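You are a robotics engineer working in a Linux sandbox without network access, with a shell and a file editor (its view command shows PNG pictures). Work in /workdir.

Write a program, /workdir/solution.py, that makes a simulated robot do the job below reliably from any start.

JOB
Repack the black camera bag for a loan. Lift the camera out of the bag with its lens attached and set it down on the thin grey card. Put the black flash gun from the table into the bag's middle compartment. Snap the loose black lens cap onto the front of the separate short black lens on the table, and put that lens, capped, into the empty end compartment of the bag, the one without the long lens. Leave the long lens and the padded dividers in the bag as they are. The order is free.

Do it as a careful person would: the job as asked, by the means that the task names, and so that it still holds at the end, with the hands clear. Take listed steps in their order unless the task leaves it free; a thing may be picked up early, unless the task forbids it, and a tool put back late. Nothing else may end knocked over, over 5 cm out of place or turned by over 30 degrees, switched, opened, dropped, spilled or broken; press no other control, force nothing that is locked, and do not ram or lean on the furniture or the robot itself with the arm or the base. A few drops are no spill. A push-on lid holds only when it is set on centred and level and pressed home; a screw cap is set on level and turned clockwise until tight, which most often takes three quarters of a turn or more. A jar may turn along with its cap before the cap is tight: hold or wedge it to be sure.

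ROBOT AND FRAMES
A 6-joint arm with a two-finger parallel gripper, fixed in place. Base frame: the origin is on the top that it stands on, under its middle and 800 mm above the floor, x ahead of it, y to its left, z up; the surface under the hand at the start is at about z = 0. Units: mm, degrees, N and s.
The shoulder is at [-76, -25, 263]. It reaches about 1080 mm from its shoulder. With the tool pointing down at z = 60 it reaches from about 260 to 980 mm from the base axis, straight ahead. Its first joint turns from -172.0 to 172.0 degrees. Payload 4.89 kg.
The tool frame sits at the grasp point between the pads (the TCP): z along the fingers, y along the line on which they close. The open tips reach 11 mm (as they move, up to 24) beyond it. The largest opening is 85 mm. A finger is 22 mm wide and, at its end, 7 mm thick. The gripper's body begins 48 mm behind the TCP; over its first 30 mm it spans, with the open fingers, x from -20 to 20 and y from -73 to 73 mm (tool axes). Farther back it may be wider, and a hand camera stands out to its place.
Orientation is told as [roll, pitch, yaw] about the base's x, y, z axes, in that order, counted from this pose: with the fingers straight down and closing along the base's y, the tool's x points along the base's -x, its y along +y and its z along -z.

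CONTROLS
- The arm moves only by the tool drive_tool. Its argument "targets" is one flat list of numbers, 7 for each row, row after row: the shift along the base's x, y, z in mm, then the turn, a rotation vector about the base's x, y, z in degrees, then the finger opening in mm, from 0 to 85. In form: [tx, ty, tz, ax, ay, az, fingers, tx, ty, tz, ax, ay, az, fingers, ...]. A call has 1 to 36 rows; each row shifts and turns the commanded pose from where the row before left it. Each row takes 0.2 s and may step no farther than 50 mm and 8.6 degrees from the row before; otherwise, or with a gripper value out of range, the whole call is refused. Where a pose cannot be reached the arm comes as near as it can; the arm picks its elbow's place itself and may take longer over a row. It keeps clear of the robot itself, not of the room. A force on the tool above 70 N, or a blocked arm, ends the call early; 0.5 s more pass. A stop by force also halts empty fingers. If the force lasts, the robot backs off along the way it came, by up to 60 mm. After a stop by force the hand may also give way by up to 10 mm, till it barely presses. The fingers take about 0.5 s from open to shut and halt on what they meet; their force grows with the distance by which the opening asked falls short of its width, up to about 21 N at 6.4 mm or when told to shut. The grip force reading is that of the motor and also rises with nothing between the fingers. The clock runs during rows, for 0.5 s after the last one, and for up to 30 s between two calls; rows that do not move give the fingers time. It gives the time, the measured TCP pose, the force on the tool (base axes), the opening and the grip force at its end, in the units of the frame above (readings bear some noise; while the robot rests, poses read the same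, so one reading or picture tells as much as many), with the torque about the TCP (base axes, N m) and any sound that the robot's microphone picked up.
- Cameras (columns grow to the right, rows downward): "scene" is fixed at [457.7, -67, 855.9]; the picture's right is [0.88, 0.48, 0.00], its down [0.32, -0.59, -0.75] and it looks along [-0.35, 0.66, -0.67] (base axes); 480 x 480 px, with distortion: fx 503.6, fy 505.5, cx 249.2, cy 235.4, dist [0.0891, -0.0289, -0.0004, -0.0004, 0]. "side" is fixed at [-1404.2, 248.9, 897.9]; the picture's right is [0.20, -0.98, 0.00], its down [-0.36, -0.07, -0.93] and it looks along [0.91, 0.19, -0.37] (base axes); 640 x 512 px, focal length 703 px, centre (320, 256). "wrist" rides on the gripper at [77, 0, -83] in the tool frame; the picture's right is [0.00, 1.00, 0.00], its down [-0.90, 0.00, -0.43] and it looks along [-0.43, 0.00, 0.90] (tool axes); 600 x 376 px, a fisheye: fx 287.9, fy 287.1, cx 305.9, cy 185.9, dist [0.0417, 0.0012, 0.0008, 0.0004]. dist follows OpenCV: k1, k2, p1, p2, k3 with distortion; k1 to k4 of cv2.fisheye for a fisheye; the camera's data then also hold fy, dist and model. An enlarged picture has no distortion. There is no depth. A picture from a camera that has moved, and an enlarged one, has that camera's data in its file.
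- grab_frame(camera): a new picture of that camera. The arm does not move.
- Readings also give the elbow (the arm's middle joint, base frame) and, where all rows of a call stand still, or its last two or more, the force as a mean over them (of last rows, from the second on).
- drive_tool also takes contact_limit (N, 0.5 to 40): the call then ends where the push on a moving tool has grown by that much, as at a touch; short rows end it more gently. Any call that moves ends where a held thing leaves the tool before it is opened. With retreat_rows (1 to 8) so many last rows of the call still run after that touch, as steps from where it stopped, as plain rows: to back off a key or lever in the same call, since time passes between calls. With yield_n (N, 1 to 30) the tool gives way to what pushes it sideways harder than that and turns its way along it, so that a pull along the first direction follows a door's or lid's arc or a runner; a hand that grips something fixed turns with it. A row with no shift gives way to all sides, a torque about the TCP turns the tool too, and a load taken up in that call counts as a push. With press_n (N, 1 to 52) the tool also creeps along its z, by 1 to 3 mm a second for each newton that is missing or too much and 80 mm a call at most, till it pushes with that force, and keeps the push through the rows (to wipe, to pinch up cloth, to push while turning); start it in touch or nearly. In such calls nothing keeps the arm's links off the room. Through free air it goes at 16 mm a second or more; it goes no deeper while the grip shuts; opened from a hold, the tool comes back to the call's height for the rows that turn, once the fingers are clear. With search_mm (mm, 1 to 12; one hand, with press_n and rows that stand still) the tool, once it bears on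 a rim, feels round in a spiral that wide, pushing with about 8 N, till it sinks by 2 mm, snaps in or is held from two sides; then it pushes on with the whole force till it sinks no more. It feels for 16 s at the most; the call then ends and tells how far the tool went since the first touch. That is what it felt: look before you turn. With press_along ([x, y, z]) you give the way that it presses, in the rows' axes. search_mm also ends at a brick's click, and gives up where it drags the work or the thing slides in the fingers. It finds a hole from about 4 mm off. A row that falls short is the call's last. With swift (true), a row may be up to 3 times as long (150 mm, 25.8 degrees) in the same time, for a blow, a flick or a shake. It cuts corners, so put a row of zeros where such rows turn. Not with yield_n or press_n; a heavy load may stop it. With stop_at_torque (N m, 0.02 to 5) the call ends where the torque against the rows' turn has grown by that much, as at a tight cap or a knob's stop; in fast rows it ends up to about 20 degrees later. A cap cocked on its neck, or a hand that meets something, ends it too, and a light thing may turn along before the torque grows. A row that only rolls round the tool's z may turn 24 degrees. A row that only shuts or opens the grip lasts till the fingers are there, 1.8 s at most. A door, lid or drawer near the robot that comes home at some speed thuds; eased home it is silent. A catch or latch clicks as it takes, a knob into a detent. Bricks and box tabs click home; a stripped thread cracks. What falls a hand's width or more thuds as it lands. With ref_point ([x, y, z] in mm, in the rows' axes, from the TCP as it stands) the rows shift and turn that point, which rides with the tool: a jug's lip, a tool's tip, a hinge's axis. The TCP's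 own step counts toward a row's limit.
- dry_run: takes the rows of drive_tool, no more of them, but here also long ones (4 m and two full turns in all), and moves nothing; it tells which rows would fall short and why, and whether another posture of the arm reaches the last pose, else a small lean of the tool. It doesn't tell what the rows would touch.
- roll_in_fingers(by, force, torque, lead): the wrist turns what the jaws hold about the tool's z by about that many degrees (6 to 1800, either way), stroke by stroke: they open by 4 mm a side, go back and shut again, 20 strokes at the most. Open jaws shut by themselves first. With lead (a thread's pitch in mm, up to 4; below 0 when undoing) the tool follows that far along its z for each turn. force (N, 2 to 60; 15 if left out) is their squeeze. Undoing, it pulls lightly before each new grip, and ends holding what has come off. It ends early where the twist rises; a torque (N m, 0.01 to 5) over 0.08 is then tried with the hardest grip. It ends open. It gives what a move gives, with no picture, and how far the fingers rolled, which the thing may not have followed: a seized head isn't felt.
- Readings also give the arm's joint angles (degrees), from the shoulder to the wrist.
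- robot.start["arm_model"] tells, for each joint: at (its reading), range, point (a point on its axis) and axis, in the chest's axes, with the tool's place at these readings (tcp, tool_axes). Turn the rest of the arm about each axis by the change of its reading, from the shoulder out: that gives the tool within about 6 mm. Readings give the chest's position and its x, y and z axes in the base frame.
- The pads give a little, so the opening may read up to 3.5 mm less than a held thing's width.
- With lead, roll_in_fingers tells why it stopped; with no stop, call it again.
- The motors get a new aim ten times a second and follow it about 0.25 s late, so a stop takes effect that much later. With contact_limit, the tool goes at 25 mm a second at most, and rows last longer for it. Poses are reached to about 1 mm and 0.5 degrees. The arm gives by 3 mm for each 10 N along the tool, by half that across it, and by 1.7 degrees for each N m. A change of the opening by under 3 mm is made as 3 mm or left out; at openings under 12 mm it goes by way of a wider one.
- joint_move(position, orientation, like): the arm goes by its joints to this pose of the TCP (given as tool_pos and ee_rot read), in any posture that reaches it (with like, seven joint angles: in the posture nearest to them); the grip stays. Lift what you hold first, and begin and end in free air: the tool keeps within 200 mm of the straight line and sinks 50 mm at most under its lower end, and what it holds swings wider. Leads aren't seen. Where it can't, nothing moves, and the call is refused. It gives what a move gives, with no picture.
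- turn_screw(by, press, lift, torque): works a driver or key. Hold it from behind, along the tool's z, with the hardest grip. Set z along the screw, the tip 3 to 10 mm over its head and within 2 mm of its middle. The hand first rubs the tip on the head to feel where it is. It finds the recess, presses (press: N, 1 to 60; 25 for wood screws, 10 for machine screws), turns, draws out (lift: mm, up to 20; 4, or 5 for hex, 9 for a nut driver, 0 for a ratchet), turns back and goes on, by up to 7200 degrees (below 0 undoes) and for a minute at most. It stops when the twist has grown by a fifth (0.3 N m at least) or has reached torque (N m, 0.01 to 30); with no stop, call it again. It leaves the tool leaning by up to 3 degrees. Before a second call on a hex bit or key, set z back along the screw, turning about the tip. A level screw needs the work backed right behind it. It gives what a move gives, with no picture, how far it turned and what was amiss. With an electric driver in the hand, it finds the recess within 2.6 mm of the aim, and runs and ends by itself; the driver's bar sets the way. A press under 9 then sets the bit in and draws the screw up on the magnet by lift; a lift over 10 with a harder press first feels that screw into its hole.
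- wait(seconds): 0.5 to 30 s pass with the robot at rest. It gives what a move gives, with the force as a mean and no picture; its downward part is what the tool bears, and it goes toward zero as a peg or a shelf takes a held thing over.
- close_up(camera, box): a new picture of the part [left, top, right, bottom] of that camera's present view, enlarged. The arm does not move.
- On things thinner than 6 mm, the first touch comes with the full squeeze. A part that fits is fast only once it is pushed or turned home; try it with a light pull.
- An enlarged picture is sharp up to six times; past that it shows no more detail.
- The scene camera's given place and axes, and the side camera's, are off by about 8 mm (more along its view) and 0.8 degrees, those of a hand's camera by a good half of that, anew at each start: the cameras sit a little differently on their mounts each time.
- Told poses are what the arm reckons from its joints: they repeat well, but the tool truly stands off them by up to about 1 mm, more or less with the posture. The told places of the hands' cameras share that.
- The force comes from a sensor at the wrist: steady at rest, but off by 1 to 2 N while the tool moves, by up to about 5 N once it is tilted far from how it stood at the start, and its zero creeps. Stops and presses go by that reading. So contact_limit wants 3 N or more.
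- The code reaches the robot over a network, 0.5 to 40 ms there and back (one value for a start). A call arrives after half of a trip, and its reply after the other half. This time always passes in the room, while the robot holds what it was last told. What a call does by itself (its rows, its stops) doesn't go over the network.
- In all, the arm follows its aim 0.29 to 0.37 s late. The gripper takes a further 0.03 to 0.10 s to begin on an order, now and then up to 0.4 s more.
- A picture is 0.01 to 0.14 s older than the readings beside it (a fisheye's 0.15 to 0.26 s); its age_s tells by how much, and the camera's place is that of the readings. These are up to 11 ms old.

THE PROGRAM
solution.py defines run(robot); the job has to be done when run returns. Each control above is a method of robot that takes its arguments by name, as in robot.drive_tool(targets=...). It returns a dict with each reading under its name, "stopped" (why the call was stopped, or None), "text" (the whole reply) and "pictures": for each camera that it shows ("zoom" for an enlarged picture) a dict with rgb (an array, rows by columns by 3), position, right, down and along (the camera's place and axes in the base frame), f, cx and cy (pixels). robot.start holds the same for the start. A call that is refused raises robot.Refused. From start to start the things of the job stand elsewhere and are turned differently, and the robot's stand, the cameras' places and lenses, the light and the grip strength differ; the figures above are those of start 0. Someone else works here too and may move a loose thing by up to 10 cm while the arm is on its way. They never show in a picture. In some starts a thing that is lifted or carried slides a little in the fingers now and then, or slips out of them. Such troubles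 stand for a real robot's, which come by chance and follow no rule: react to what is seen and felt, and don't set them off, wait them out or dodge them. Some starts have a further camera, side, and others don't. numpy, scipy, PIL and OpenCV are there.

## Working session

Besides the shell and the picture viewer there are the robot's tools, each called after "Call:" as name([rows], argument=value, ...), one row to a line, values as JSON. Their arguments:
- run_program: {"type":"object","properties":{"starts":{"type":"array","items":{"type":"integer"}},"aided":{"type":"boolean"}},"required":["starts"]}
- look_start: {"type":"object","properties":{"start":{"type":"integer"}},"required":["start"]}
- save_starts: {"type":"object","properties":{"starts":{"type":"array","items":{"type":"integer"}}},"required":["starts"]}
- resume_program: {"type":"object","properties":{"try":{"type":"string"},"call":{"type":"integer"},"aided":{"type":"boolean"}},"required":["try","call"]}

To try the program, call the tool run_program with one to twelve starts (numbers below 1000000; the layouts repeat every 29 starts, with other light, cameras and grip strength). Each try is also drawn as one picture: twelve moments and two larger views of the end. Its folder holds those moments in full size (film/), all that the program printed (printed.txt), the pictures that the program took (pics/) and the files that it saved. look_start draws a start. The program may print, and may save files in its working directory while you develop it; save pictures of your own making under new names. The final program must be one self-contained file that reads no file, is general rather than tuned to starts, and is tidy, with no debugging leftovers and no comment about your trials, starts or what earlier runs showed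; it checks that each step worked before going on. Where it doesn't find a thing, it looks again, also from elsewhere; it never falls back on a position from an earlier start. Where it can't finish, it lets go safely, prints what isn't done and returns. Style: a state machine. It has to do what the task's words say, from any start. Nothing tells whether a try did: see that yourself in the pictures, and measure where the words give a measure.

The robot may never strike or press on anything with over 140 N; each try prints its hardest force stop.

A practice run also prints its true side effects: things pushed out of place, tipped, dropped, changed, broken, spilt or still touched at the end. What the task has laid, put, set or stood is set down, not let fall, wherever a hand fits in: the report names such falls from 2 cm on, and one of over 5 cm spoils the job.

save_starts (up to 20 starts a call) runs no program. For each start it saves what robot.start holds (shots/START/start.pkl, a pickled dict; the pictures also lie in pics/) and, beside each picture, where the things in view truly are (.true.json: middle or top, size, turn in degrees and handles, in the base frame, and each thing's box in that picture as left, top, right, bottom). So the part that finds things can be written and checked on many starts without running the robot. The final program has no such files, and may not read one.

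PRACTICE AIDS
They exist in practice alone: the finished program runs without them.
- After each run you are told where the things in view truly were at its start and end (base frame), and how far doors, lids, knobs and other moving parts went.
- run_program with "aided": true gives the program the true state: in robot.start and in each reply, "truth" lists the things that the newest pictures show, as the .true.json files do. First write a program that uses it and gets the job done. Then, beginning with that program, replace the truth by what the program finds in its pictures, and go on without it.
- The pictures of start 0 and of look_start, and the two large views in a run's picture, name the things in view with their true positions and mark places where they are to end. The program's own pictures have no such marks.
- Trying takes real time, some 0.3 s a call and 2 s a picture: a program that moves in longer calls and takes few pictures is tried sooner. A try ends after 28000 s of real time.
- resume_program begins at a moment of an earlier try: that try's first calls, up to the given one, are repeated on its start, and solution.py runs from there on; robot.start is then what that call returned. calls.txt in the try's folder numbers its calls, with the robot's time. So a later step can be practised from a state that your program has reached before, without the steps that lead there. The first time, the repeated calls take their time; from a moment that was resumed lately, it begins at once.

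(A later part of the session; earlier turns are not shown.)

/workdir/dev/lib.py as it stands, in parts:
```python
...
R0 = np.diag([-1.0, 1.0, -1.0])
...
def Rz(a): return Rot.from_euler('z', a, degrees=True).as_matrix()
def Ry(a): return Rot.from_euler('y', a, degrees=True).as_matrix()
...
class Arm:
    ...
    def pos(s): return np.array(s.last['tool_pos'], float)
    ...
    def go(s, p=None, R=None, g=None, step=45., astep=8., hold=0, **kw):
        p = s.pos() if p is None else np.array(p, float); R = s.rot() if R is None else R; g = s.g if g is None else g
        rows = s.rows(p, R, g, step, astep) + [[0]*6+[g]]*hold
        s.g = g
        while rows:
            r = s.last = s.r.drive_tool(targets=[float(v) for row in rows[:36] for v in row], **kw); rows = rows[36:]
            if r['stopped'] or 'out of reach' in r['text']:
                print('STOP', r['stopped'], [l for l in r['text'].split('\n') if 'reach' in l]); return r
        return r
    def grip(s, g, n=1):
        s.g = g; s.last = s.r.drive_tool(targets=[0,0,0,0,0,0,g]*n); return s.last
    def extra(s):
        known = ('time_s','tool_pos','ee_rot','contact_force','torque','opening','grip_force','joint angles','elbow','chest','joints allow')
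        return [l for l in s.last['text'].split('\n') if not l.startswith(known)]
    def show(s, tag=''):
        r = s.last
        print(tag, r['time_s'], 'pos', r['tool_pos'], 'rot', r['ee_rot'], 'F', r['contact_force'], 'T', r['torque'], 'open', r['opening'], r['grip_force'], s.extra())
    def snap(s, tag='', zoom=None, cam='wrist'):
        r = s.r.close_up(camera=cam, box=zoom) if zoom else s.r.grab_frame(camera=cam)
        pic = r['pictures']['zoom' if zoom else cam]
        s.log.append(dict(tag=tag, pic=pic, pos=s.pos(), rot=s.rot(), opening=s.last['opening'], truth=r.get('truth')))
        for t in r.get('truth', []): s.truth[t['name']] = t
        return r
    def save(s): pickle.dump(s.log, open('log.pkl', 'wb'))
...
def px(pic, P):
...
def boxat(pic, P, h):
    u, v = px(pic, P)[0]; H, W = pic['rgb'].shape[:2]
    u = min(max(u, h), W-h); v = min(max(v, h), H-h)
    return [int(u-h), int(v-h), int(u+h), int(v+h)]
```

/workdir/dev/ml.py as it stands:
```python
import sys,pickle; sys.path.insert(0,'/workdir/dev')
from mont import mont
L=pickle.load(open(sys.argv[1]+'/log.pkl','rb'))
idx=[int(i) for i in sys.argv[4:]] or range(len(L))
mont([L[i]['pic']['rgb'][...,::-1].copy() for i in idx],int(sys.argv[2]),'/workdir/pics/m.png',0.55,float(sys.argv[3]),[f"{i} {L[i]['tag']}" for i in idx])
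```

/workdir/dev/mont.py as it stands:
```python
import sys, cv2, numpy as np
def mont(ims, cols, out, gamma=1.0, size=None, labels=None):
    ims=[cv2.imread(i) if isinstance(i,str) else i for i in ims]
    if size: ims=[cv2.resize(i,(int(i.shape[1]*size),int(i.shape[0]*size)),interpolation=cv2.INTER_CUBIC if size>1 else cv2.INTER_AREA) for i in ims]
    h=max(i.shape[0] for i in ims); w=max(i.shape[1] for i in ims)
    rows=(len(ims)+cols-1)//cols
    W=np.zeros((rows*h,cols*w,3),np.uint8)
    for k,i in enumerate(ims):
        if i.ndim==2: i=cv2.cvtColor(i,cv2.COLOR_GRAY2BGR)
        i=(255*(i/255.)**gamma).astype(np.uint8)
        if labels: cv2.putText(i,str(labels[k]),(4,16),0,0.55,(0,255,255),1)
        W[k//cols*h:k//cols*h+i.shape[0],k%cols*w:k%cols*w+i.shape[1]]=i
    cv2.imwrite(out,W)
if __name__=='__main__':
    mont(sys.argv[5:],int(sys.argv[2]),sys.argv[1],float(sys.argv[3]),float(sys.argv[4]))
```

```bash
cd /workdir && cat > dev/e5.py <<'EOF'
def run(robot):
    a = Arm(robot)
    side = robot.start['pictures']['side']; scene = robot.start['pictures']['scene']
    R = Rz(0) @ R0
    a.go([70, 400, 150], R, g=72); a.go([70, 400, 30], R, hold=2)
    a.go([70, 400, 5], R, contact_limit=4, hold=2); a.show('table')
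    a.go([70, 400, 20], R, hold=2); a.show('over')
    a.grip(0, 2); a.show('grip'); a.snap('cap', boxat(side, [70,400,10], 30), 'side')
    a.go([70, 400, 130], R, hold=2); a.show('up'); a.snap('held'); a.snap('cap', boxat(side, [70,400,115], 30), 'side')
    a.go([261, 385, 130], R, hold=2); a.go([261, 385, 112], R, hold=2); a.show('above'); a.snap('above');  a.snap('cap', boxat(side, [261,385,85], 30), 'side')
    print(a.truth.get('fifty-five millimetre lens cap'))
    a.go([261, 385, 95], R, contact_limit=3, hold=2); a.show('touch'); a.snap('touch', boxat(side, [261,385,85], 30), 'side')
    for f in (5, 10, 20, 30):
        a.last = robot.drive_tool(targets=[0,0,0,0,0,0,0]*4, press_n=f); a.show(f'press {f}')
    a.snap('pressed', boxat(side, [261,385,85], 30), 'side'); a.snap('pressed')
    print(a.truth.get('fifty-five millimetre lens cap'))
    a.go(a.pos()+[0,0,6], hold=3); a.show('ease')
    a.go(a.pos()+[0,0,12], hold=3); a.show('pull')
    a.go(a.pos()-[0,0,25], contact_limit=3, hold=2); a.show('touch')
    a.grip(85, 2); a.go([261,385,140])
    lam = 14
    R = Rz(-72) @ Ry(-lam) @ R0
    a.go([261,385,140], R, g=80); p = np.array([261,385,58]) - 19*R[:,2] + 0
    a.go(p+[0,0,60], R); a.go(p, R, step=20, hold=2); a.grip(0, 2); a.show('lens grip'); a.snap('lens', boxat(side, [261,385,70], 40), 'side')
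    a.go(p+[0,0,250], R, hold=3); a.show('lens up'); a.snap('lens held')
    q = np.array([327,692,70]) - 19*R[:,2]
    a.go(q+[0,10,240], R, hold=2); a.show('over bag')
    for dz in (160,130,110,100,90,80,70,60,50,40,30,20,10,3,-5):
        r = a.go(q+[0,0,dz], R, contact_limit=8, hold=3); a.show(f'in {dz}')
        if r['stopped'] or np.linalg.norm(r['contact_force']-np.array([0,0,-3])) > 12: break
    a.snap('in'); a.snap('in', boxat(scene, [327,692,200], 70), 'scene')
    a.save()
EOF
cat dev/lib.py dev/e5.py > solution.py
```

```text
(no output)
```

Call:
run_program(starts=[0], aided=true)

```text
start 0: the program ran to its end; ended at 68 s after 51 calls; force stops 0; side effects: prime lens focus is still touched; camera bag is still touched; picture: runs/007_start0/film.png
truly, at the start (base frame, mm): reflex camera middle [267.0, 805.0, 74.0], turned -139.0 degrees; grey card middle [52.0, 722.0, 1.0], turned 179.0 degrees; flash gun middle [2.0, 917.0, 30.0], turned -56.0 degrees; fixed telephoto lens middle [261.0, 385.0, 42.0], turned 111.0 degrees
truly, at the end (base frame, mm): reflex camera middle [267.0, 804.0, 73.0], turned -144.0 degrees; grey card middle [52.0, 722.0, 1.0], turned 179.0 degrees; flash gun middle [2.0, 917.0, 30.0], turned -56.0 degrees; fixed telephoto lens middle [326.0, 694.0, 56.0], turned 111.0 degrees; fifty-five millimetre lens cap middle [326.0, 694.0, 102.0], turned -90.0 degrees; focus ring middle [326.0, 694.0, 65.0], turned to 0.0 degrees (shut 0.0, open 150.0); right padded divider middle [324.0, 758.0, 78.0], turned -90.0 degrees; fixed telephoto aperture ring middle [326.0, 694.0, 26.0], turned to 0.0 degrees (shut 0.0, open 45.0); battery door middle [268.0, 763.0, 115.0], turned to 0.0 degrees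 (shut 0.0, open 110.0); right divider tab middle [238.0, 752.0, 76.0], turned to 0.0 degrees (shut -70.0, open 70.0); standard zoom lens middle [324.0, 799.0, 62.0], turned -158.0 degrees; zoom ring middle [329.0, 799.0, 62.0], turned to 0.0 degrees (shut 0.0, open 70.0); padded bag liner middle [320.0, 786.0, 101.0], turned -90.0 degrees; camera bag middle [334.0, 821.0, 133.0]; zip pull middle [328.0, 630.0, 206.0], turned -91.0 degrees; zip pull middle [287.0, 565.0, 44.0], turned -72.0 degrees
truly, parts that move: focus ring turns from 0 (shut) to 150 (open) degrees: 0 at the start, 0 to 0.1 on the way, 0 at the end; fixed telephoto aperture ring turns from 0 (shut) to 45 (open) degrees: 0 at the start, 0 to 0 on the way, 0 at the end; card door turns from 0 (shut) to 120 (open) degrees: -0 at the start, -0 to -0 on the way, -0 at the end; battery door turns from 0 (shut) to 110 (open) degrees: 0 at the start, 0 to 0 on the way, 0 at the end; right divider tab turns from -70 (shut) to 70 (open) degrees: 0 at the start, 0 to 0 on the way, 0 at the end; zoom ring turns from 0 (shut) to 70 (open) degrees: 0 at the start, 0 to 0 on the way, 0 at the end
6.7 20.4 ['mean force: [-0.25, -0.49, -4.28]']
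in 130 46.4 pos [325.7, 696.4, 218.1] rot [0.0, -14.1, -72.0] F [0.0, -0.7, -4.3] T [0.13, -0.02, 0.01] open 66.7 20.5 ['mean force: [-0.06, -0.7, -4.43]']
in 110 48.4 pos [326.2, 696.4, 199.3] rot [0.1, -14.1, -72.0] F [0.7, 0.2, -2.4] T [0.07, -0.08, -0.01] open 66.7 21.0 ['mean force: [0.59, 0.0, -2.79]']
in 100 50.1 pos [325.3, 696.8, 187.2] rot [0.0, -13.6, -72.0] F [0.3, 0.0, -4.1] T [0.07, -0.01, -0.01] open 66.7 20.9 ['mean force: [0.21, 0.08, -4.09]']
in 90 51.7 pos [325.6, 695.9, 178.7] rot [-0.3, -14.1, -72.0] F [1.2, 0.2, -2.9] T [0.11, 0.11, -0.04] open 66.7 20.5 ['mean force: [0.9, 0.47, -2.88]']
in 80 53.4 pos [325.5, 696.9, 168.9] rot [-0.1, -14.0, -72.1] F [1.4, -0.1, -2.1] T [0.1, 0.13, -0.02] open 66.7 20.4 ['mean force: [1.25, 0.11, -2.26]']
in 70 55.0 pos [326.2, 696.6, 158.9] rot [-0.1, -14.0, -72.1] F [1.5, 0.4, -1.7] T [0.04, 0.16, -0.02] open 66.7 21.1 ['mean force: [1.42, 0.69, -1.57]']
in 60 56.7 pos [325.4, 695.7, 148.4] rot [-0.2, -14.0, -72.0] F [1.6, 0.7, -1.6] T [-0.02, 0.18, -0.03] open 66.7 21.1 ['mean force: [1.8, 0.9, -1.25]']
in 50 58.4 pos [325.5, 696.4, 138.2] rot [-0.3, -14.0, -72.0] F [1.6, 0.4, -1.0] T [0.04, 0.14, -0.02] open 66.7 20.4 ['mean force: [1.91, 0.36, -0.97]']
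in 40 60.0 pos [325.9, 696.9, 129.2] rot [0.3, -13.8, -71.7] F [2.3, 0.5, -0.5] T [0.03, 0.26, -0.05] open 66.7 21.1 ['mean force: [2.05, 0.62, -0.62]']
in 30 61.7 pos [325.1, 696.3, 118.1] rot [-0.1, -14.2, -72.2] F [1.9, 1.5, 0.3] T [-0.09, 0.19, -0.01] open 66.7 20.5 ['mean force: [1.92, 1.21, 0.17]']
in 20 63.3 pos [325.7, 696.7, 108.8] rot [0.2, -14.2, -72.0] F [1.8, 2.0, 0.8] T [-0.12, 0.2, 0.01] open 66.7 20.8 ['mean force: [1.83, 2.03, 0.98]']
in 10 65.0 pos [325.5, 696.8, 99.1] rot [0.2, -14.3, -72.1] F [1.7, 2.9, 1.8] T [-0.15, 0.19, -0.04] open 66.7 20.8 ['mean force: [1.67, 3.01, 1.64]']
in 3 66.6 pos [326.4, 696.6, 91.3] rot [-0.4, -14.1, -71.9] F [2.1, 4.1, 2.2] T [-0.29, 0.25, -0.04] open 66.7 21.0 ['mean force: [1.83, 3.87, 2.09]']
STOP stopped in row 3: the force on the tool changed by as much as was asked; the commanded pose now lies on the row's line, as far along as the tool got []
in -5 67.7 pos [325.3, 697.9, 90.3] rot [-0.2, -14.1, -72.4] F [0.9, 3.0, 0.6] T [-0.14, 0.12, -0.15] open 66.7 20.4 ['mean force: [2.35, 1.82, 10.34]', "stopped in row 3: the force on the tool changed by as much as was asked; the commanded pose now lies on the row's line, as far along as the tool got"]
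```

```bash
cd /workdir; grep -v '^STOP' runs/007_start0/printed.txt | head -21 | cut -c1-260; python3 dev/ml.py runs/007_start0 4 0.7
```

```text
table 5.7 pos [69.7, 400.2, 15.5] rot [0.0, 0.0, 0.0] F [-0.4, -0.6, 1.4] T [0.02, -0.08, 0.0] open 72.4 0.1 ["stopped in row 1: the force on the tool changed by as much as was asked; the commanded pose now lies on the row's line, as far along as the tool got"
over 6.9 pos [70.4, 400.4, 20.1] rot [0.0, 0.0, 0.0] F [-0.4, -0.2, -0.6] T [0.02, -0.08, -0.03] open 72.4 0.0 ['mean force: [-0.38, -0.11, -0.54]']
grip 8.8 pos [70.4, 400.3, 20.2] rot [0.0, 0.0, 0.0] F [-0.5, -0.1, -0.5] T [0.03, -0.08, -0.02] open 59.9 21.0 ['mean force: [-0.49, -0.2, -0.18]']
up 10.5 pos [69.8, 399.6, 129.9] rot [0.0, 0.0, 0.0] F [-0.4, -0.3, -0.7] T [0.04, -0.06, -0.02] open 59.9 21.0 ['mean force: [-0.4, -0.74, -0.32]']
above 13.8 pos [261.6, 385.3, 111.5] rot [0.0, 0.0, 0.0] F [-0.4, 0.1, -0.1] T [-0.04, -0.06, 0.02] open 59.9 20.6 ['mean force: [-0.13, -0.08, -0.26]']
{'name': 'fifty-five millimetre lens cap', 'centre': [261.0, 386.0, 94.0], 'size': [60.0, 60.0, 5.0], 'yaw': -90.0, 'tilt': 0, 'foot_top_z': [92.0, 96.0]}
touch 15.1 pos [261.5, 385.4, 105.1] rot [0.0, 0.0, 0.0] F [0.1, -0.1, 0.9] T [0.01, -0.01, 0.0] open 59.9 21.5 ["stopped in row 1: the force on the tool changed by as much as was asked; the commanded pose now lies on the row's line, as far along as the tool g
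press 5 16.6 pos [261.8, 385.7, 105.0] rot [0.0, -0.1, 0.0] F [-0.5, -0.8, 6.1] T [0.03, -0.02, -0.01] open 59.9 20.9 ['mean force: [-0.69, -0.78, 5.02]']
press 10 18.1 pos [261.5, 385.7, 105.0] rot [0.0, -0.1, -0.1] F [-0.1, -0.5, 11.0] T [0.0, -0.05, -0.02] open 59.9 20.8 ['mean force: [0.16, -0.61, 9.39]']
press 20 19.5 pos [261.7, 386.0, 103.9] rot [0.0, -0.2, -0.1] F [-0.6, -2.1, 18.1] T [-0.03, -0.03, 0.0] open 59.9 20.4 ['mean force: [-0.53, -1.93, 16.83]']
press 30 21.0 pos [261.8, 385.8, 101.8] rot [-0.5, -0.2, -0.1] F [-2.7, -2.7, 28.0] T [-0.3, -0.01, -0.02] open 59.9 20.9 ['mean force: [-2.05, -2.77, 24.91]']
{'name': 'fifty-five millimetre lens cap', 'centre': [262.0, 386.0, 88.0], 'size': [60.0, 60.0, 5.0], 'yaw': -90.0, 'tilt': 0, 'foot_top_z': [85.0, 90.0]}
ease 22.5 pos [261.8, 385.6, 102.2] rot [-0.1, -0.1, -0.1] F [-0.2, -1.6, 14.1] T [0.01, -0.03, 0.02] open 59.9 20.8 ['mean force: [0.05, -0.89, 12.62]']
pull 23.9 pos [260.9, 385.1, 109.0] rot [0.0, 0.0, -0.1] F [-0.2, -0.4, -1.0] T [0.08, -0.04, -0.03] open 59.9 20.2 ['mean force: [-0.28, -0.38, -0.85]']
touch 25.1 pos [261.4, 385.5, 102.3] rot [0.0, 0.0, -0.1] F [0.1, -0.1, 0.9] T [0.03, -0.02, 0.01] open 59.9 20.9 ["stopped in row 1: the force on the tool changed by as much as was asked; the commanded pose now lies on the row's line, as far along as the tool
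lens grip 34.3 pos [259.5, 389.6, 76.5] rot [-0.1, -14.3, -72.1] F [-0.2, -0.6, -0.5] T [0.11, -0.02, -0.02] open 66.7 21.0 ['mean force: [0.05, -0.44, -0.29]']
lens up 36.8 pos [259.2, 389.3, 326.9] rot [-0.1, -13.8, -72.0] F [-0.7, -1.1, -5.2] T [0.16, -0.12, 0.0] open 66.7 20.3 ['mean force: [-0.68, -1.05, -4.51]']
over bag 39.4 pos [325.5, 706.4, 327.9] rot [0.3, -14.0, -71.7] F [-0.1, -0.9, -4.8] T [0.11, -0.07, -0.01] open 66.7 20.1 ['mean force: [-0.12, -0.58, -4.08]']
in 160 43.9 pos [325.6, 696.2, 249.0] rot [0.0, -14.1, -72.0] F [-0.5, -0.6, -4.4] T [0.09, -0.09, 0.01] open 66.7 20.4 ['mean force: [-0.25, -0.49, -4.28]']
in 130 46.4 pos [325.7, 696.4, 218.1] rot [0.0, -14.1, -72.0] F [0.0, -0.7, -4.3] T [0.13, -0.02, 0.01] open 66.7 20.5 ['mean force: [-0.06, -0.7, -4.43]']
in 110 48.4 pos [326.2, 696.4, 199.3] rot [0.1, -14.1, -72.0] F [0.7, 0.2, -2.4] T [0.07, -0.08, -0.01] open 66.7 21.0 ['mean force: [0.59, 0.0, -2.79]']
```

View /workdir/pics/m.png

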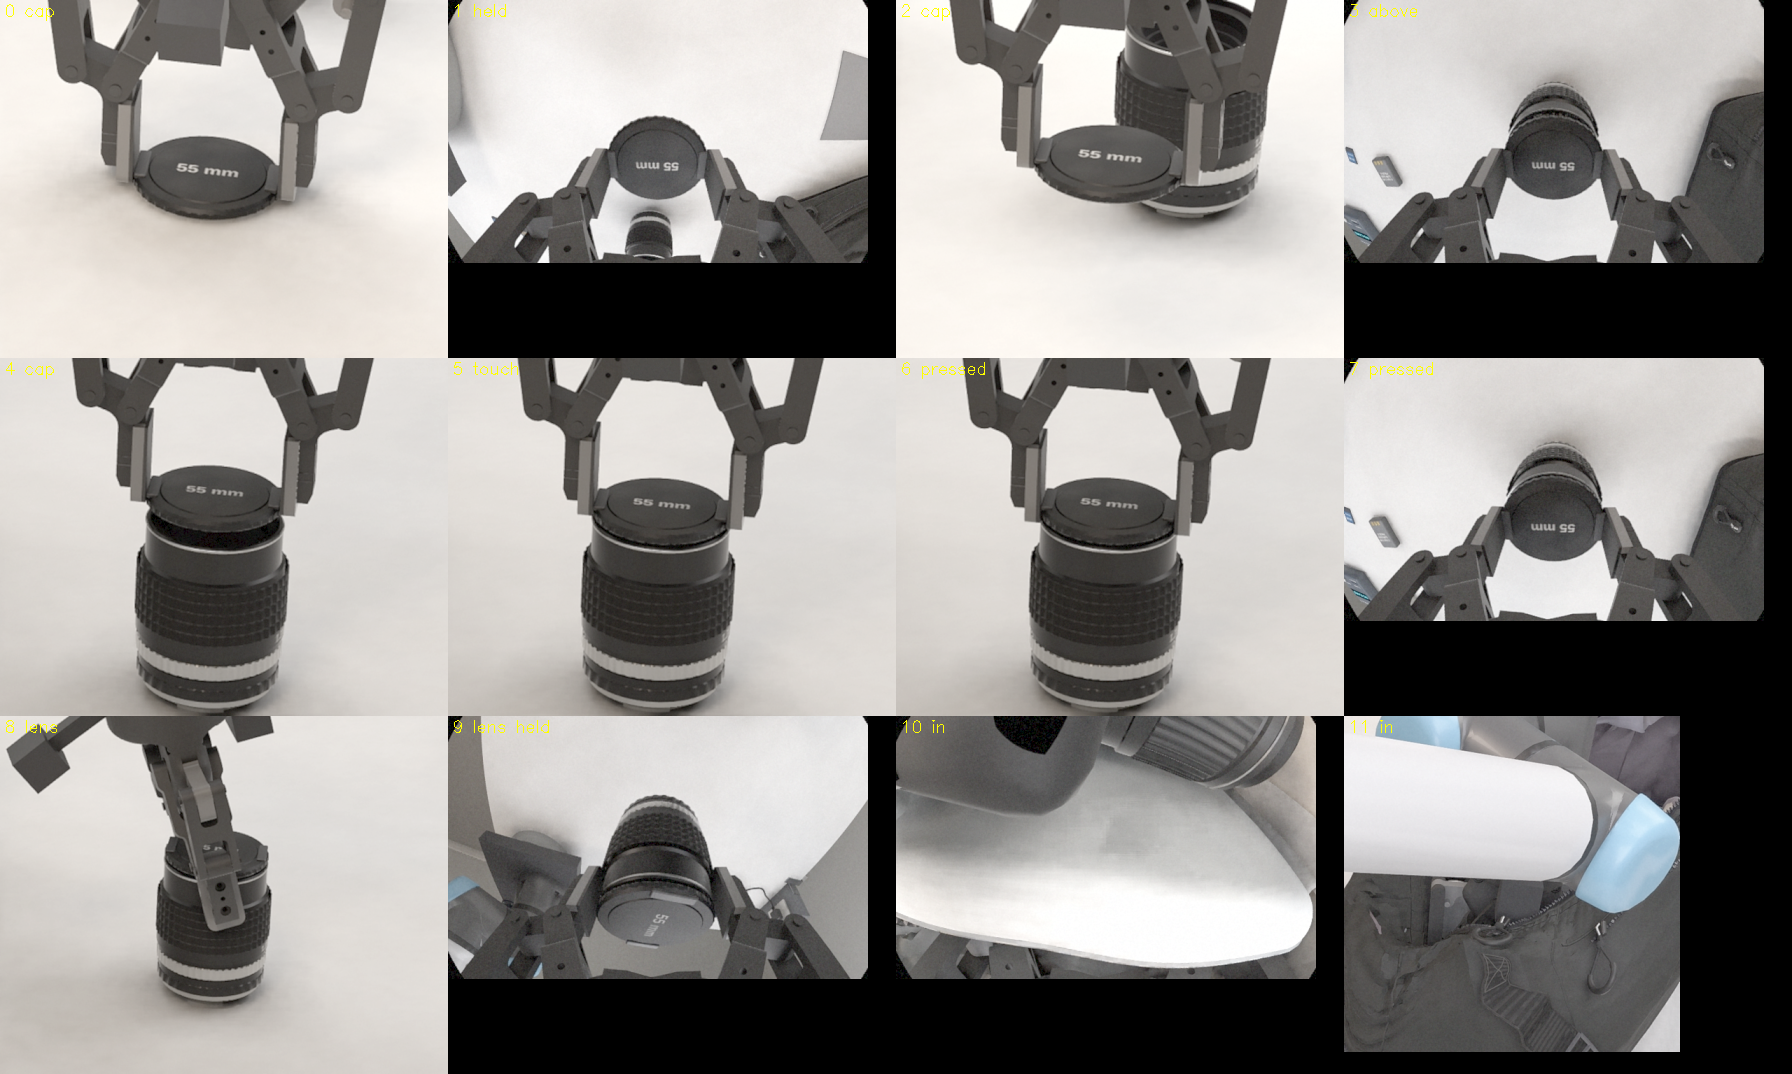

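```bash
cd /workdir && head -20 runs/007_start0/calls.txt | tr '\n' ';'; cat > dev/e6.py <<'EOF'
def run(robot):
    a = Arm(robot); a.g = 0
    side = robot.grab_frame(camera='side')['pictures']['side']
    R = Rz(0) @ R0
    def cap(): t = a.truth.get('fifty-five millimetre lens cap'); l = a.truth.get('fixed telephoto lens'); print(t['centre'], t['tilt'], t['foot_top_z'], l['centre'], l['foot_top_z'])
    a.go([261, 385, 95], R, contact_limit=3, hold=2); a.show('touch'); a.snap('touch', boxat(side, [261,385,85], 20), 'side'); a.snap(); cap()
    a.grip(75, 2); a.snap('open', boxat(side, [261,385,85], 20), 'side')
    a.go([261, 385, 135]); a.grip(0); a.go([261,385,120], hold=2); a.snap(); cap()
    a.go([261, 385, 100], R, contact_limit=3, hold=2); a.show('touch')
    for f in (10, 20, 30, 40, 50):
        a.last = robot.drive_tool(targets=[0,0,0,0,0,0,0]*5, press_n=f); a.show(f'press {f}')
    a.snap('pressed', boxat(side, [261,385,85], 20), 'side')
    a.go(a.pos()+[0,0,45], hold=2); a.grip(85); a.snap('after', boxat(side, [261,385,85], 20), 'side'); a.snap(); cap()
    a.save()
EOF
cat dev/lib.py dev/e6.py > solution.py
```

```text
1 2.5 s drive_tool;2 4.2 s drive_tool;3 5.7 s drive_tool;4 6.9 s drive_tool;5 8.8 s drive_tool;6 8.8 s close_up;7 10.5 s drive_tool;8 10.5 s grab_frame;9 10.5 s close_up;10 12.6 s drive_tool;11 13.8 s drive_tool;12 13.8 s grab_frame;13 13.9 s close_up;14 15.1 s drive_tool;15 15.2 s close_up;16 16.6 s drive_tool;17 18.1 s drive_tool;18 19.5 s drive_tool;19 21.0 s drive_tool;20 21.0 s close_up;
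```

Call:
resume_program(try="runs/007_start0", call=11, aided=true)

```text
start 0: the program ran to its end; ended at 32 s after 21 calls; force stops 0; side effects: none; picture: runs/008_start0/film.png
truly, at the start (base frame, mm): reflex camera middle [267.0, 805.0, 74.0], turned -139.0 degrees; grey card middle [52.0, 722.0, 1.0], turned 179.0 degrees; flash gun middle [2.0, 917.0, 30.0], turned -56.0 degrees; fixed telephoto lens middle [261.0, 385.0, 42.0], turned 111.0 degrees
truly, at the end (base frame, mm): reflex camera middle [267.0, 805.0, 74.0], turned -139.0 degrees; grey card middle [52.0, 722.0, 1.0], turned 179.0 degrees; flash gun middle [2.0, 917.0, 30.0], turned -56.0 degrees; fixed telephoto lens middle [262.0, 386.0, 42.0], turned 111.0 degrees; fifty-five millimetre lens cap middle [262.0, 386.0, 87.0], turned -90.0 degrees; focus ring middle [262.0, 386.0, 51.0], turned to 0.0 degrees (shut 0.0, open 150.0); fixed telephoto aperture ring middle [262.0, 386.0, 13.0], turned to 0.0 degrees (shut 0.0, open 45.0); zip pull middle [290.0, 560.0, 49.0], turned -91.0 degrees; zip pull middle [341.0, 593.0, 231.0], turned -84.0 degrees; zip pull middle [212.0, 620.0, 60.0], turned -169.0 degrees; zip pull middle [416.0, 641.0, 205.0], turned -70.0 degrees; camera battery middle [356.0, 124.0, 7.0], turned -82.0 degrees; right padded divider middle [324.0, 758.0, 78.0], turned -90.0 degrees; memory card middle [336.0, 27.0, 1.0], turned -100.0 degrees; card door middle [244.0, 797.0, 136.0], turned to -0.0 degrees (shut 0.0, open 120.0); camera bag middle [335.0, 819.0, 138.0]
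truly, parts that move: focus ring turns from 0 (shut) to 150 (open) degrees: 0 at the start, 0 to 0 on the way, 0 at the end; fixed telephoto aperture ring turns from 0 (shut) to 45 (open) degrees: 0 at the start, 0 to 0 on the way, 0 at the end; card door turns from 0 (shut) to 120 (open) degrees: -0 at the start, -0 to -0 on the way, -0 at the end
STOP stopped in row 1: the force on the tool changed by as much as was asked; the commanded pose now lies on the row's line, as far along as the tool got []
touch 15.1 pos [262.0, 385.8, 105.0] rot [0.0, 0.0, 0.0] F [0.0, -0.2, 0.9] T [0.01, 0.0, 0.0] open 59.9 20.9 ["stopped in row 1: the force on the tool changed by as much as was asked; the commanded pose now lies on the row's line, as far along as the tool got"]
[262.0, 386.0, 88.0] 0 [85.0, 90.0] [261.0, 386.0, 42.0] [0.0, 84.0]
[262.0, 386.0, 88.0] 0 [86.0, 90.0] [261.0, 386.0, 42.0] [0.0, 84.0]
STOP stopped in row 1: the force on the tool changed by as much as was asked; the commanded pose now lies on the row's line, as far along as the tool got []
touch 21.0 pos [261.5, 385.0, 114.0] rot [0.0, 0.0, -0.1] F [-0.5, 0.1, -0.1] T [-0.03, -0.08, 0.0] open 0.0 15.7 ["stopped in row 1: the force on the tool changed by as much as was asked; the commanded pose now lies on the row's line, as far along as the tool got"]
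press 10 22.7 pos [261.5, 385.3, 113.8] rot [0.0, 0.0, 0.0] F [-2.1, -1.5, 9.1] T [-0.04, -0.04, 0.0] open 0.0 11.3 ['mean force: [-1.77, -1.35, 8.61]']
press 20 24.3 pos [261.6, 385.5, 113.6] rot [0.0, 0.0, 0.0] F [-3.6, -3.2, 19.5] T [-0.1, 0.03, 0.0] open 0.0 10.9 ['mean force: [-3.5, -3.18, 18.39]']
press 30 26.0 pos [261.1, 385.1, 112.7] rot [-0.1, 0.0, 0.0] F [-5.5, -5.6, 28.2] T [-0.16, 0.12, 0.0] open 0.0 11.0 ['mean force: [-5.24, -5.55, 27.06]', 'heard: snap']
press 40 27.6 pos [261.1, 385.2, 112.6] rot [0.0, 0.0, 0.0] F [-7.2, -7.8, 39.6] T [-0.18, 0.16, 0.0] open 0.0 11.4 ['mean force: [-7.05, -7.65, 38.45]']
press 50 29.3 pos [261.2, 385.2, 112.6] rot [0.0, 0.0, 0.0] F [-9.2, -9.9, 51.3] T [-0.23, 0.21, 0.0] open 0.0 11.5 ['mean force: [-8.71, -9.41, 48.54]']
[262.0, 386.0, 87.0] 0 [84.0, 89.0] [262.0, 386.0, 42.0] [0.0, 84.0]
```

```bash
cd /workdir && cat > dev/e7.py <<'EOF'
def run(robot):
    a = Arm(robot); a.g = 0
    side = robot.grab_frame(camera='side')['pictures']['side']
    R = Rz(0) @ R0
    def cap(): t = a.truth.get('fifty-five millimetre lens cap'); l = a.truth.get('fixed telephoto lens'); print(t['centre'], t['tilt'], t['foot_top_z'], l['centre'], l['foot_top_z'])
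    for off in (4, 3, 2.2, 1.5, 0.8):
        a.go([261, 385+off, 111], R, hold=2)
        a.go([261, 385+off, 100], R, contact_limit=3, hold=2); a.show(f'touch {off}'); p = a.pos()
        a.grip(75, 2); a.go([261, 385, 135]); a.grip(0); a.go([261,385,120], hold=2); a.snap(); cap()
        a.go([261, 385, 100], R, contact_limit=3, hold=2)
        snapped = False
        for f in (20, 35, 50):
            a.last = robot.drive_tool(targets=[0,0,0,0,0,0,0]*5, press_n=f); print(f, a.pos(), a.extra(), a.last.get('heard')); snapped |= 'snap' in a.last['text']
        a.go(a.pos()+[0,0,45], hold=2); a.grip(75); a.snap('after', boxat(side, [261,385,85], 20), 'side'); a.snap(); cap()
        if snapped: break
        a.go(p+[0,0,20], R); a.go(p, R, hold=2); a.grip(0, 2); a.go(p+[0,0,6], R, hold=2)
    a.save()
EOF
sed -i "s/print('STOP', r\['stopped'\]/print('STOP', str(r['stopped'])[:40]/" dev/lib.py; cat dev/lib.py dev/e7.py > solution.py
```

```text
(no output)
```

Call:
resume_program(try="runs/007_start0", call=11, aided=true)

```text
start 0: the program ran to its end; ended at 120 s after 96 calls; force stops 0; side effects: prime lens cap is still touched; picture: runs/009_start0/film.png
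truly, at the start (base frame, mm): reflex camera middle [267.0, 805.0, 74.0], turned -139.0 degrees; grey card middle [52.0, 722.0, 1.0], turned 179.0 degrees; flash gun middle [2.0, 917.0, 30.0], turned -56.0 degrees; fixed telephoto lens middle [261.0, 385.0, 42.0], turned 111.0 degrees
truly, at the end (base frame, mm): reflex camera middle [267.0, 805.0, 74.0], turned -139.0 degrees; grey card middle [52.0, 722.0, 1.0], turned 179.0 degrees; flash gun middle [2.0, 917.0, 30.0], turned -56.0 degrees; fixed telephoto lens middle [261.0, 385.0, 42.0], turned 111.0 degrees; fifty-five millimetre lens cap middle [270.0, 386.0, 93.0], turned -90.0 degrees; focus ring middle [261.0, 385.0, 51.0], turned to 0.0 degrees (shut 0.0, open 150.0); fixed telephoto aperture ring middle [261.0, 385.0, 13.0], turned to 0.0 degrees (shut 0.0, open 45.0); zip pull middle [290.0, 560.0, 49.0], turned -91.0 degrees; zip pull middle [212.0, 620.0, 60.0], turned -169.0 degrees; zip pull middle [341.0, 593.0, 231.0], turned -84.0 degrees; camera battery middle [356.0, 124.0, 7.0], turned -82.0 degrees; zip pull middle [416.0, 641.0, 205.0], turned -70.0 degrees; right padded divider middle [324.0, 758.0, 78.0], turned -90.0 degrees; memory card middle [336.0, 27.0, 1.0], turned -100.0 degrees; card door middle [244.0, 797.0, 136.0], turned to -0.0 degrees (shut 0.0, open 120.0); padded bag liner middle [320.0, 786.0, 101.0], turned -90.0 degrees
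truly, parts that move: focus ring turns from 0 (shut) to 150 (open) degrees: 0 at the start, 0 to 0 on the way, 0 at the end; fixed telephoto aperture ring turns from 0 (shut) to 45 (open) degrees: 0 at the start, 0 to 0 on the way, 0 at the end; card door turns from 0 (shut) to 120 (open) degrees: -0 at the start, -0 to -0 on the way, -0 at the end
the tool  []
20 [261.4 385.3 112.1] ['mean force: [-2.94, -1.99, 16.65]'] None
35 [262.4 385.9 111.9] ['mean force: [-3.98, -3.23, 32.7]'] None
50 [263.3 386.6 111.7] ['mean force: [-5.11, -3.92, 47.64]'] None
[266.0, 390.0, 86.0] 0 [84.0, 89.0] [261.0, 385.0, 42.0] [0.0, 84.0]
STOP stopped in row 3: the force on the tool  []
touch 2.2 59.3 pos [260.6, 386.7, 103.4] rot [0.2, 0.2, 0.0] F [-0.2, 0.4, 0.4] T [-0.04, -0.06, 0.01] open 59.9 20.6 ['mean force: [-1.87, -1.22, 7.36]', "stopped in row 3: the force on the tool changed by as much as was asked; the commanded pose now lies on the row's line, as far along as the tool got"]
[265.0, 387.0, 86.0] 0 [84.0, 89.0] [261.0, 385.0, 42.0] [0.0, 84.0]
STOP stopped in row 1: the force on the tool  []
20 [262.  385.8 112.1] ['mean force: [-2.28, -2.38, 16.43]'] None
35 [262.8 386.8 112. ] ['mean force: [-3.14, -4.31, 31.95]'] None
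50 [263.7 387.3 111.5] ['mean force: [-4.9, -4.06, 47.33]'] None
[267.0, 389.0, 86.0] 0 [84.0, 89.0] [261.0, 385.0, 42.0] [0.0, 84.0]
STOP stopped in row 3: the force on the tool  []
touch 1.5 80.5 pos [260.6, 386.8, 103.1] rot [-0.2, -0.1, 0.0] F [-0.4, -0.7, 0.9] T [0.05, 0.0, -0.02] open 59.9 20.8 ['mean force: [-1.85, -2.07, 7.8]', "stopped in row 3: the force on the tool changed by as much as was asked; the commanded pose now lies on the row's line, as far along as the tool got"]
[266.0, 387.0, 86.0] 0 [84.0, 89.0] [261.0, 385.0, 42.0] [0.0, 84.0]
STOP stopped in row 1: the force on the tool  []
20 [261.6 385.5 112.5] ['mean force: [-2.66, -3.41, 17.43]'] None
35 [261.8 385.8 112.4] ['mean force: [-3.14, -5.09, 31.9]'] None
50 [262.3 386.4 112.4] ['mean force: [-5.28, -7.52, 47.83]'] None
[267.0, 388.0, 86.0] 0 [84.0, 89.0] [261.0, 385.0, 42.0] [0.0, 84.0]
STOP stopped in row 3: the force on the tool  []
touch 0.8 102.0 pos [261.4, 385.3, 102.7] rot [0.0, -0.3, 0.0] F [-0.8, 0.0, 1.0] T [0.0, -0.11, 0.01] open 59.9 21.1 ['mean force: [-1.98, -0.64, 7.07]', "stopped in row 3: the force on the tool changed by as much as was asked; the commanded pose now lies on the row's line, as far along as the tool got"]
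[268.0, 386.0, 86.0] 0 [84.0, 89.0] [261.0, 385.0, 42.0] [0.0, 84.0]
STOP stopped in row 1: the force on the tool  []
20 [261.1 385.3 112.5] ['mean force: [-2.55, -3.49, 17.53]'] None
35 [261.6 385.6 112.5] ['mean force: [-4.88, -5.94, 32.37]'] None
50 [262.1 386.3 112.4] ['mean force: [-5.36, -7.73, 47.79]'] None
[270.0, 387.0, 86.0] 0 [84.0, 89.0] [261.0, 385.0, 42.0] [0.0, 84.0]
```

```bash
cd /workdir; grep -v '^STOP' runs/009_start0/printed.txt | head -13 | cut -c1-200; python3 - <<'EOF'
import sys,pickle; sys.path.insert(0,'/workdir/dev')
from mont import mont
A=pickle.load(open('runs/008_start0/log.pkl','rb')); B=pickle.load(open('runs/009_start0/log.pkl','rb'))
L=[e for e in A if e['tag']]+[e for e in B if e['tag']][:2]
mont([e['pic']['rgb'][...,::-1].copy() for e in L],3,'pics/m.png',.55,.8,[e['tag'] for e in L])
EOF
```

```text
touch 4 16.4 pos [261.2, 389.1, 103.7] rot [-0.1, 0.0, 0.0] F [0.2, 0.0, 1.1] T [0.01, 0.01, 0.0] open 59.9 20.6 ["stopped in row 2: the force on the tool changed by as much as was asked; the commande
[261.0, 389.0, 86.0] 0 [84.0, 89.0] [261.0, 385.0, 42.0] [0.0, 84.0]
20 [261.5 385.6 112. ] ['mean force: [-2.08, -2.31, 16.4]'] None
35 [262.4 386.1 111.8] ['mean force: [-3.8, -2.51, 31.76]'] None
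50 [263.1 386.6 112. ] ['mean force: [-4.7, -3.73, 47.57]'] None
[263.0, 391.0, 86.0] 0 [84.0, 89.0] [261.0, 385.0, 42.0] [0.0, 84.0]
touch 3 37.5 pos [261.3, 387.8, 103.6] rot [0.1, 0.0, 0.0] F [0.0, -0.5, 0.8] T [0.06, -0.05, 0.01] open 59.9 20.9 ['mean force: [-1.39, -2.27, 9.95]', "stopped in row 3: the force on the tool changed
[263.0, 388.0, 86.0] 0 [84.0, 89.0] [261.0, 385.0, 42.0] [0.0, 84.0]
20 [261.4 385.3 112.1] ['mean force: [-2.94, -1.99, 16.65]'] None
35 [262.4 385.9 111.9] ['mean force: [-3.98, -3.23, 32.7]'] None
50 [263.3 386.6 111.7] ['mean force: [-5.11, -3.92, 47.64]'] None
[266.0, 390.0, 86.0] 0 [84.0, 89.0] [261.0, 385.0, 42.0] [0.0, 84.0]
touch 2.2 59.3 pos [260.6, 386.7, 103.4] rot [0.2, 0.2, 0.0] F [-0.2, 0.4, 0.4] T [-0.04, -0.06, 0.01] open 59.9 20.6 ['mean force: [-1.87, -1.22, 7.36]', "stopped in row 3: the force on the tool chan
```

View /workdir/pics/m.png

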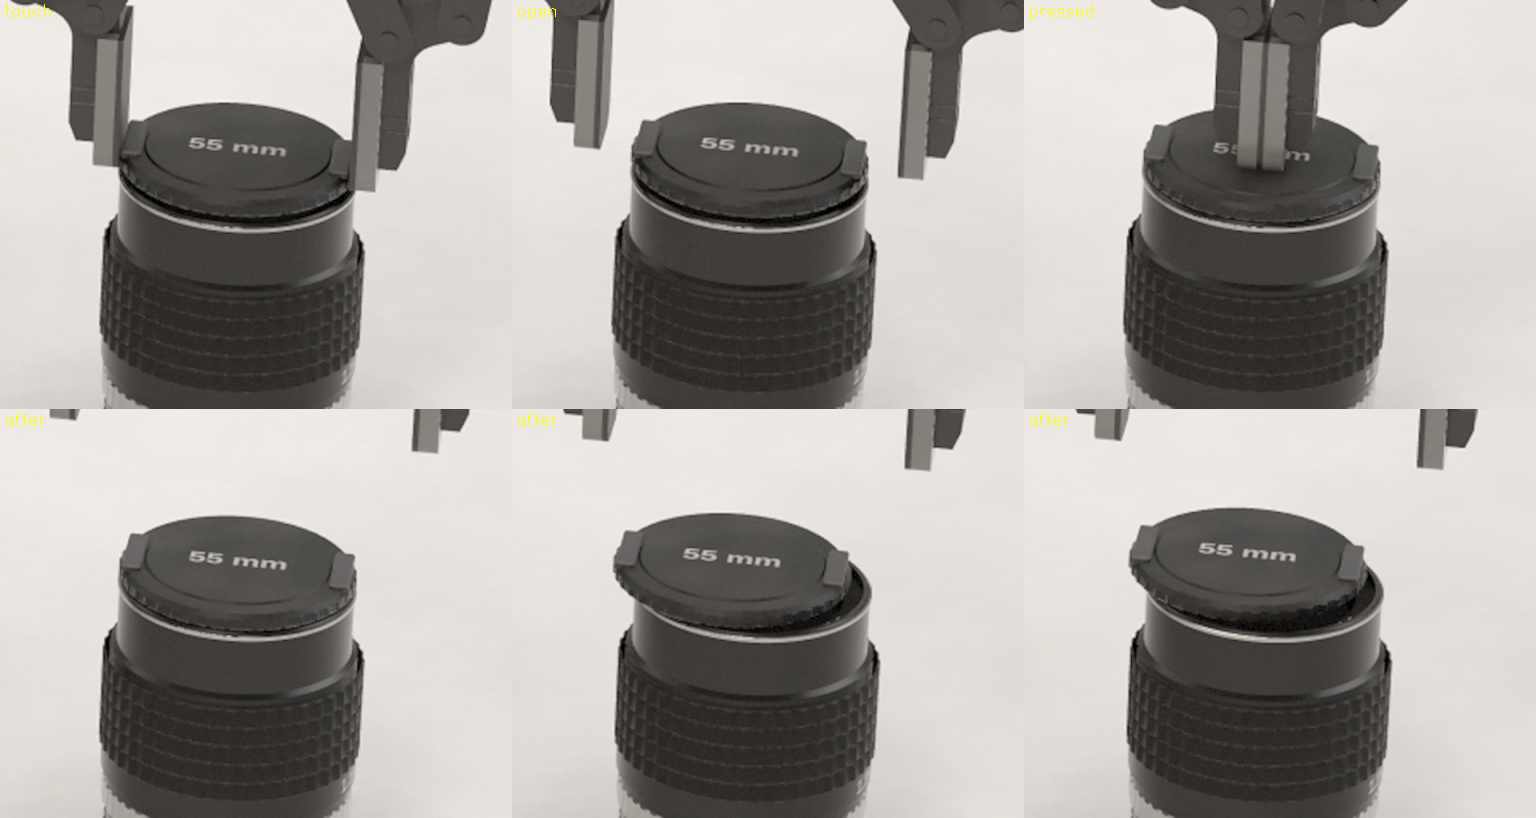

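```bash
cd /workdir/dev; cat > t7.py <<'EOF'
from geo import *; from mont import mont
L=pickle.load(open('../runs/004_start0/log.pkl','rb'))
x=np.array([-7.03,3.17,1.21,-.2,-.25,-.28])
def fix(e):
    p=dict(e['pic']); A=np.stack([p['right'],p['down'],p['along']],1)@Rot.from_rotvec(x[3:],degrees=True).as_matrix()
    p['position']=p['position']+e['rot']@x[:3]; p['right'],p['down'],p['along']=A.T; p['cx']-=.5;p['cy']-=.5; return p
h=np.array([-.36,.933,0]); b=np.array([.933,.36,0]); c=np.array([2,917,0.])
ims=[]
def grid(im,ar,br,S):
    for k in range(ar[0],ar[1],10): cv2.line(im,(int((k-ar[0])/S),0),(int((k-ar[0])/S),2000),(0,200,0) if k else (0,0,255),1); cv2.putText(im,str(k),(int((k-ar[0])/S),12),0,.45,(0,0,255))
    for k in range(br[0],br[1],10): cv2.line(im,(0,int((k-br[0])/S)),(2000,int((k-br[0])/S)),(0,200,0) if k else (0,0,255),1); cv2.putText(im,str(k),(0,int((k-br[0])/S)),0,.45,(0,0,255))
    return im
F=[e for e in L if e['tag']=='flash'][-2:]
u,v=np.meshgrid(np.arange(-70,100,.2),np.arange(-40,40,.2))
def warp(e,P):
    q=px(fix(e),P).astype(np.float32).reshape(u.shape+(2,)); im=cv2.remap(e['pic']['rgb'][...,::-1],q[...,0],q[...,1],cv2.INTER_CUBIC); return (255*(im/255.)**.5).astype(np.uint8)
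for e in F:
    ims.append(grid(warp(e,c+[0,0,60]+u.reshape(-1,1)*h+v.reshape(-1,1)*b),(-70,100),(-40,40),.2))
for e,s in zip(F,(-19,19)):
    ims.append(grid(warp(e,c+[0,0,30]+u.reshape(-1,1)*h+s*b-v.reshape(-1,1)*np.array([0,0,1])),(-70,100),(-40,40),.2))
for e in F:
    ims.append(grid(warp(e,c+[0,0,30]+u.reshape(-1,1)*h+v.reshape(-1,1)*b),(-70,100),(-40,40),.2))
mont(ims,2,'../pics/m.png')
EOF
python3 t7.py
```

```text
(no output)
```

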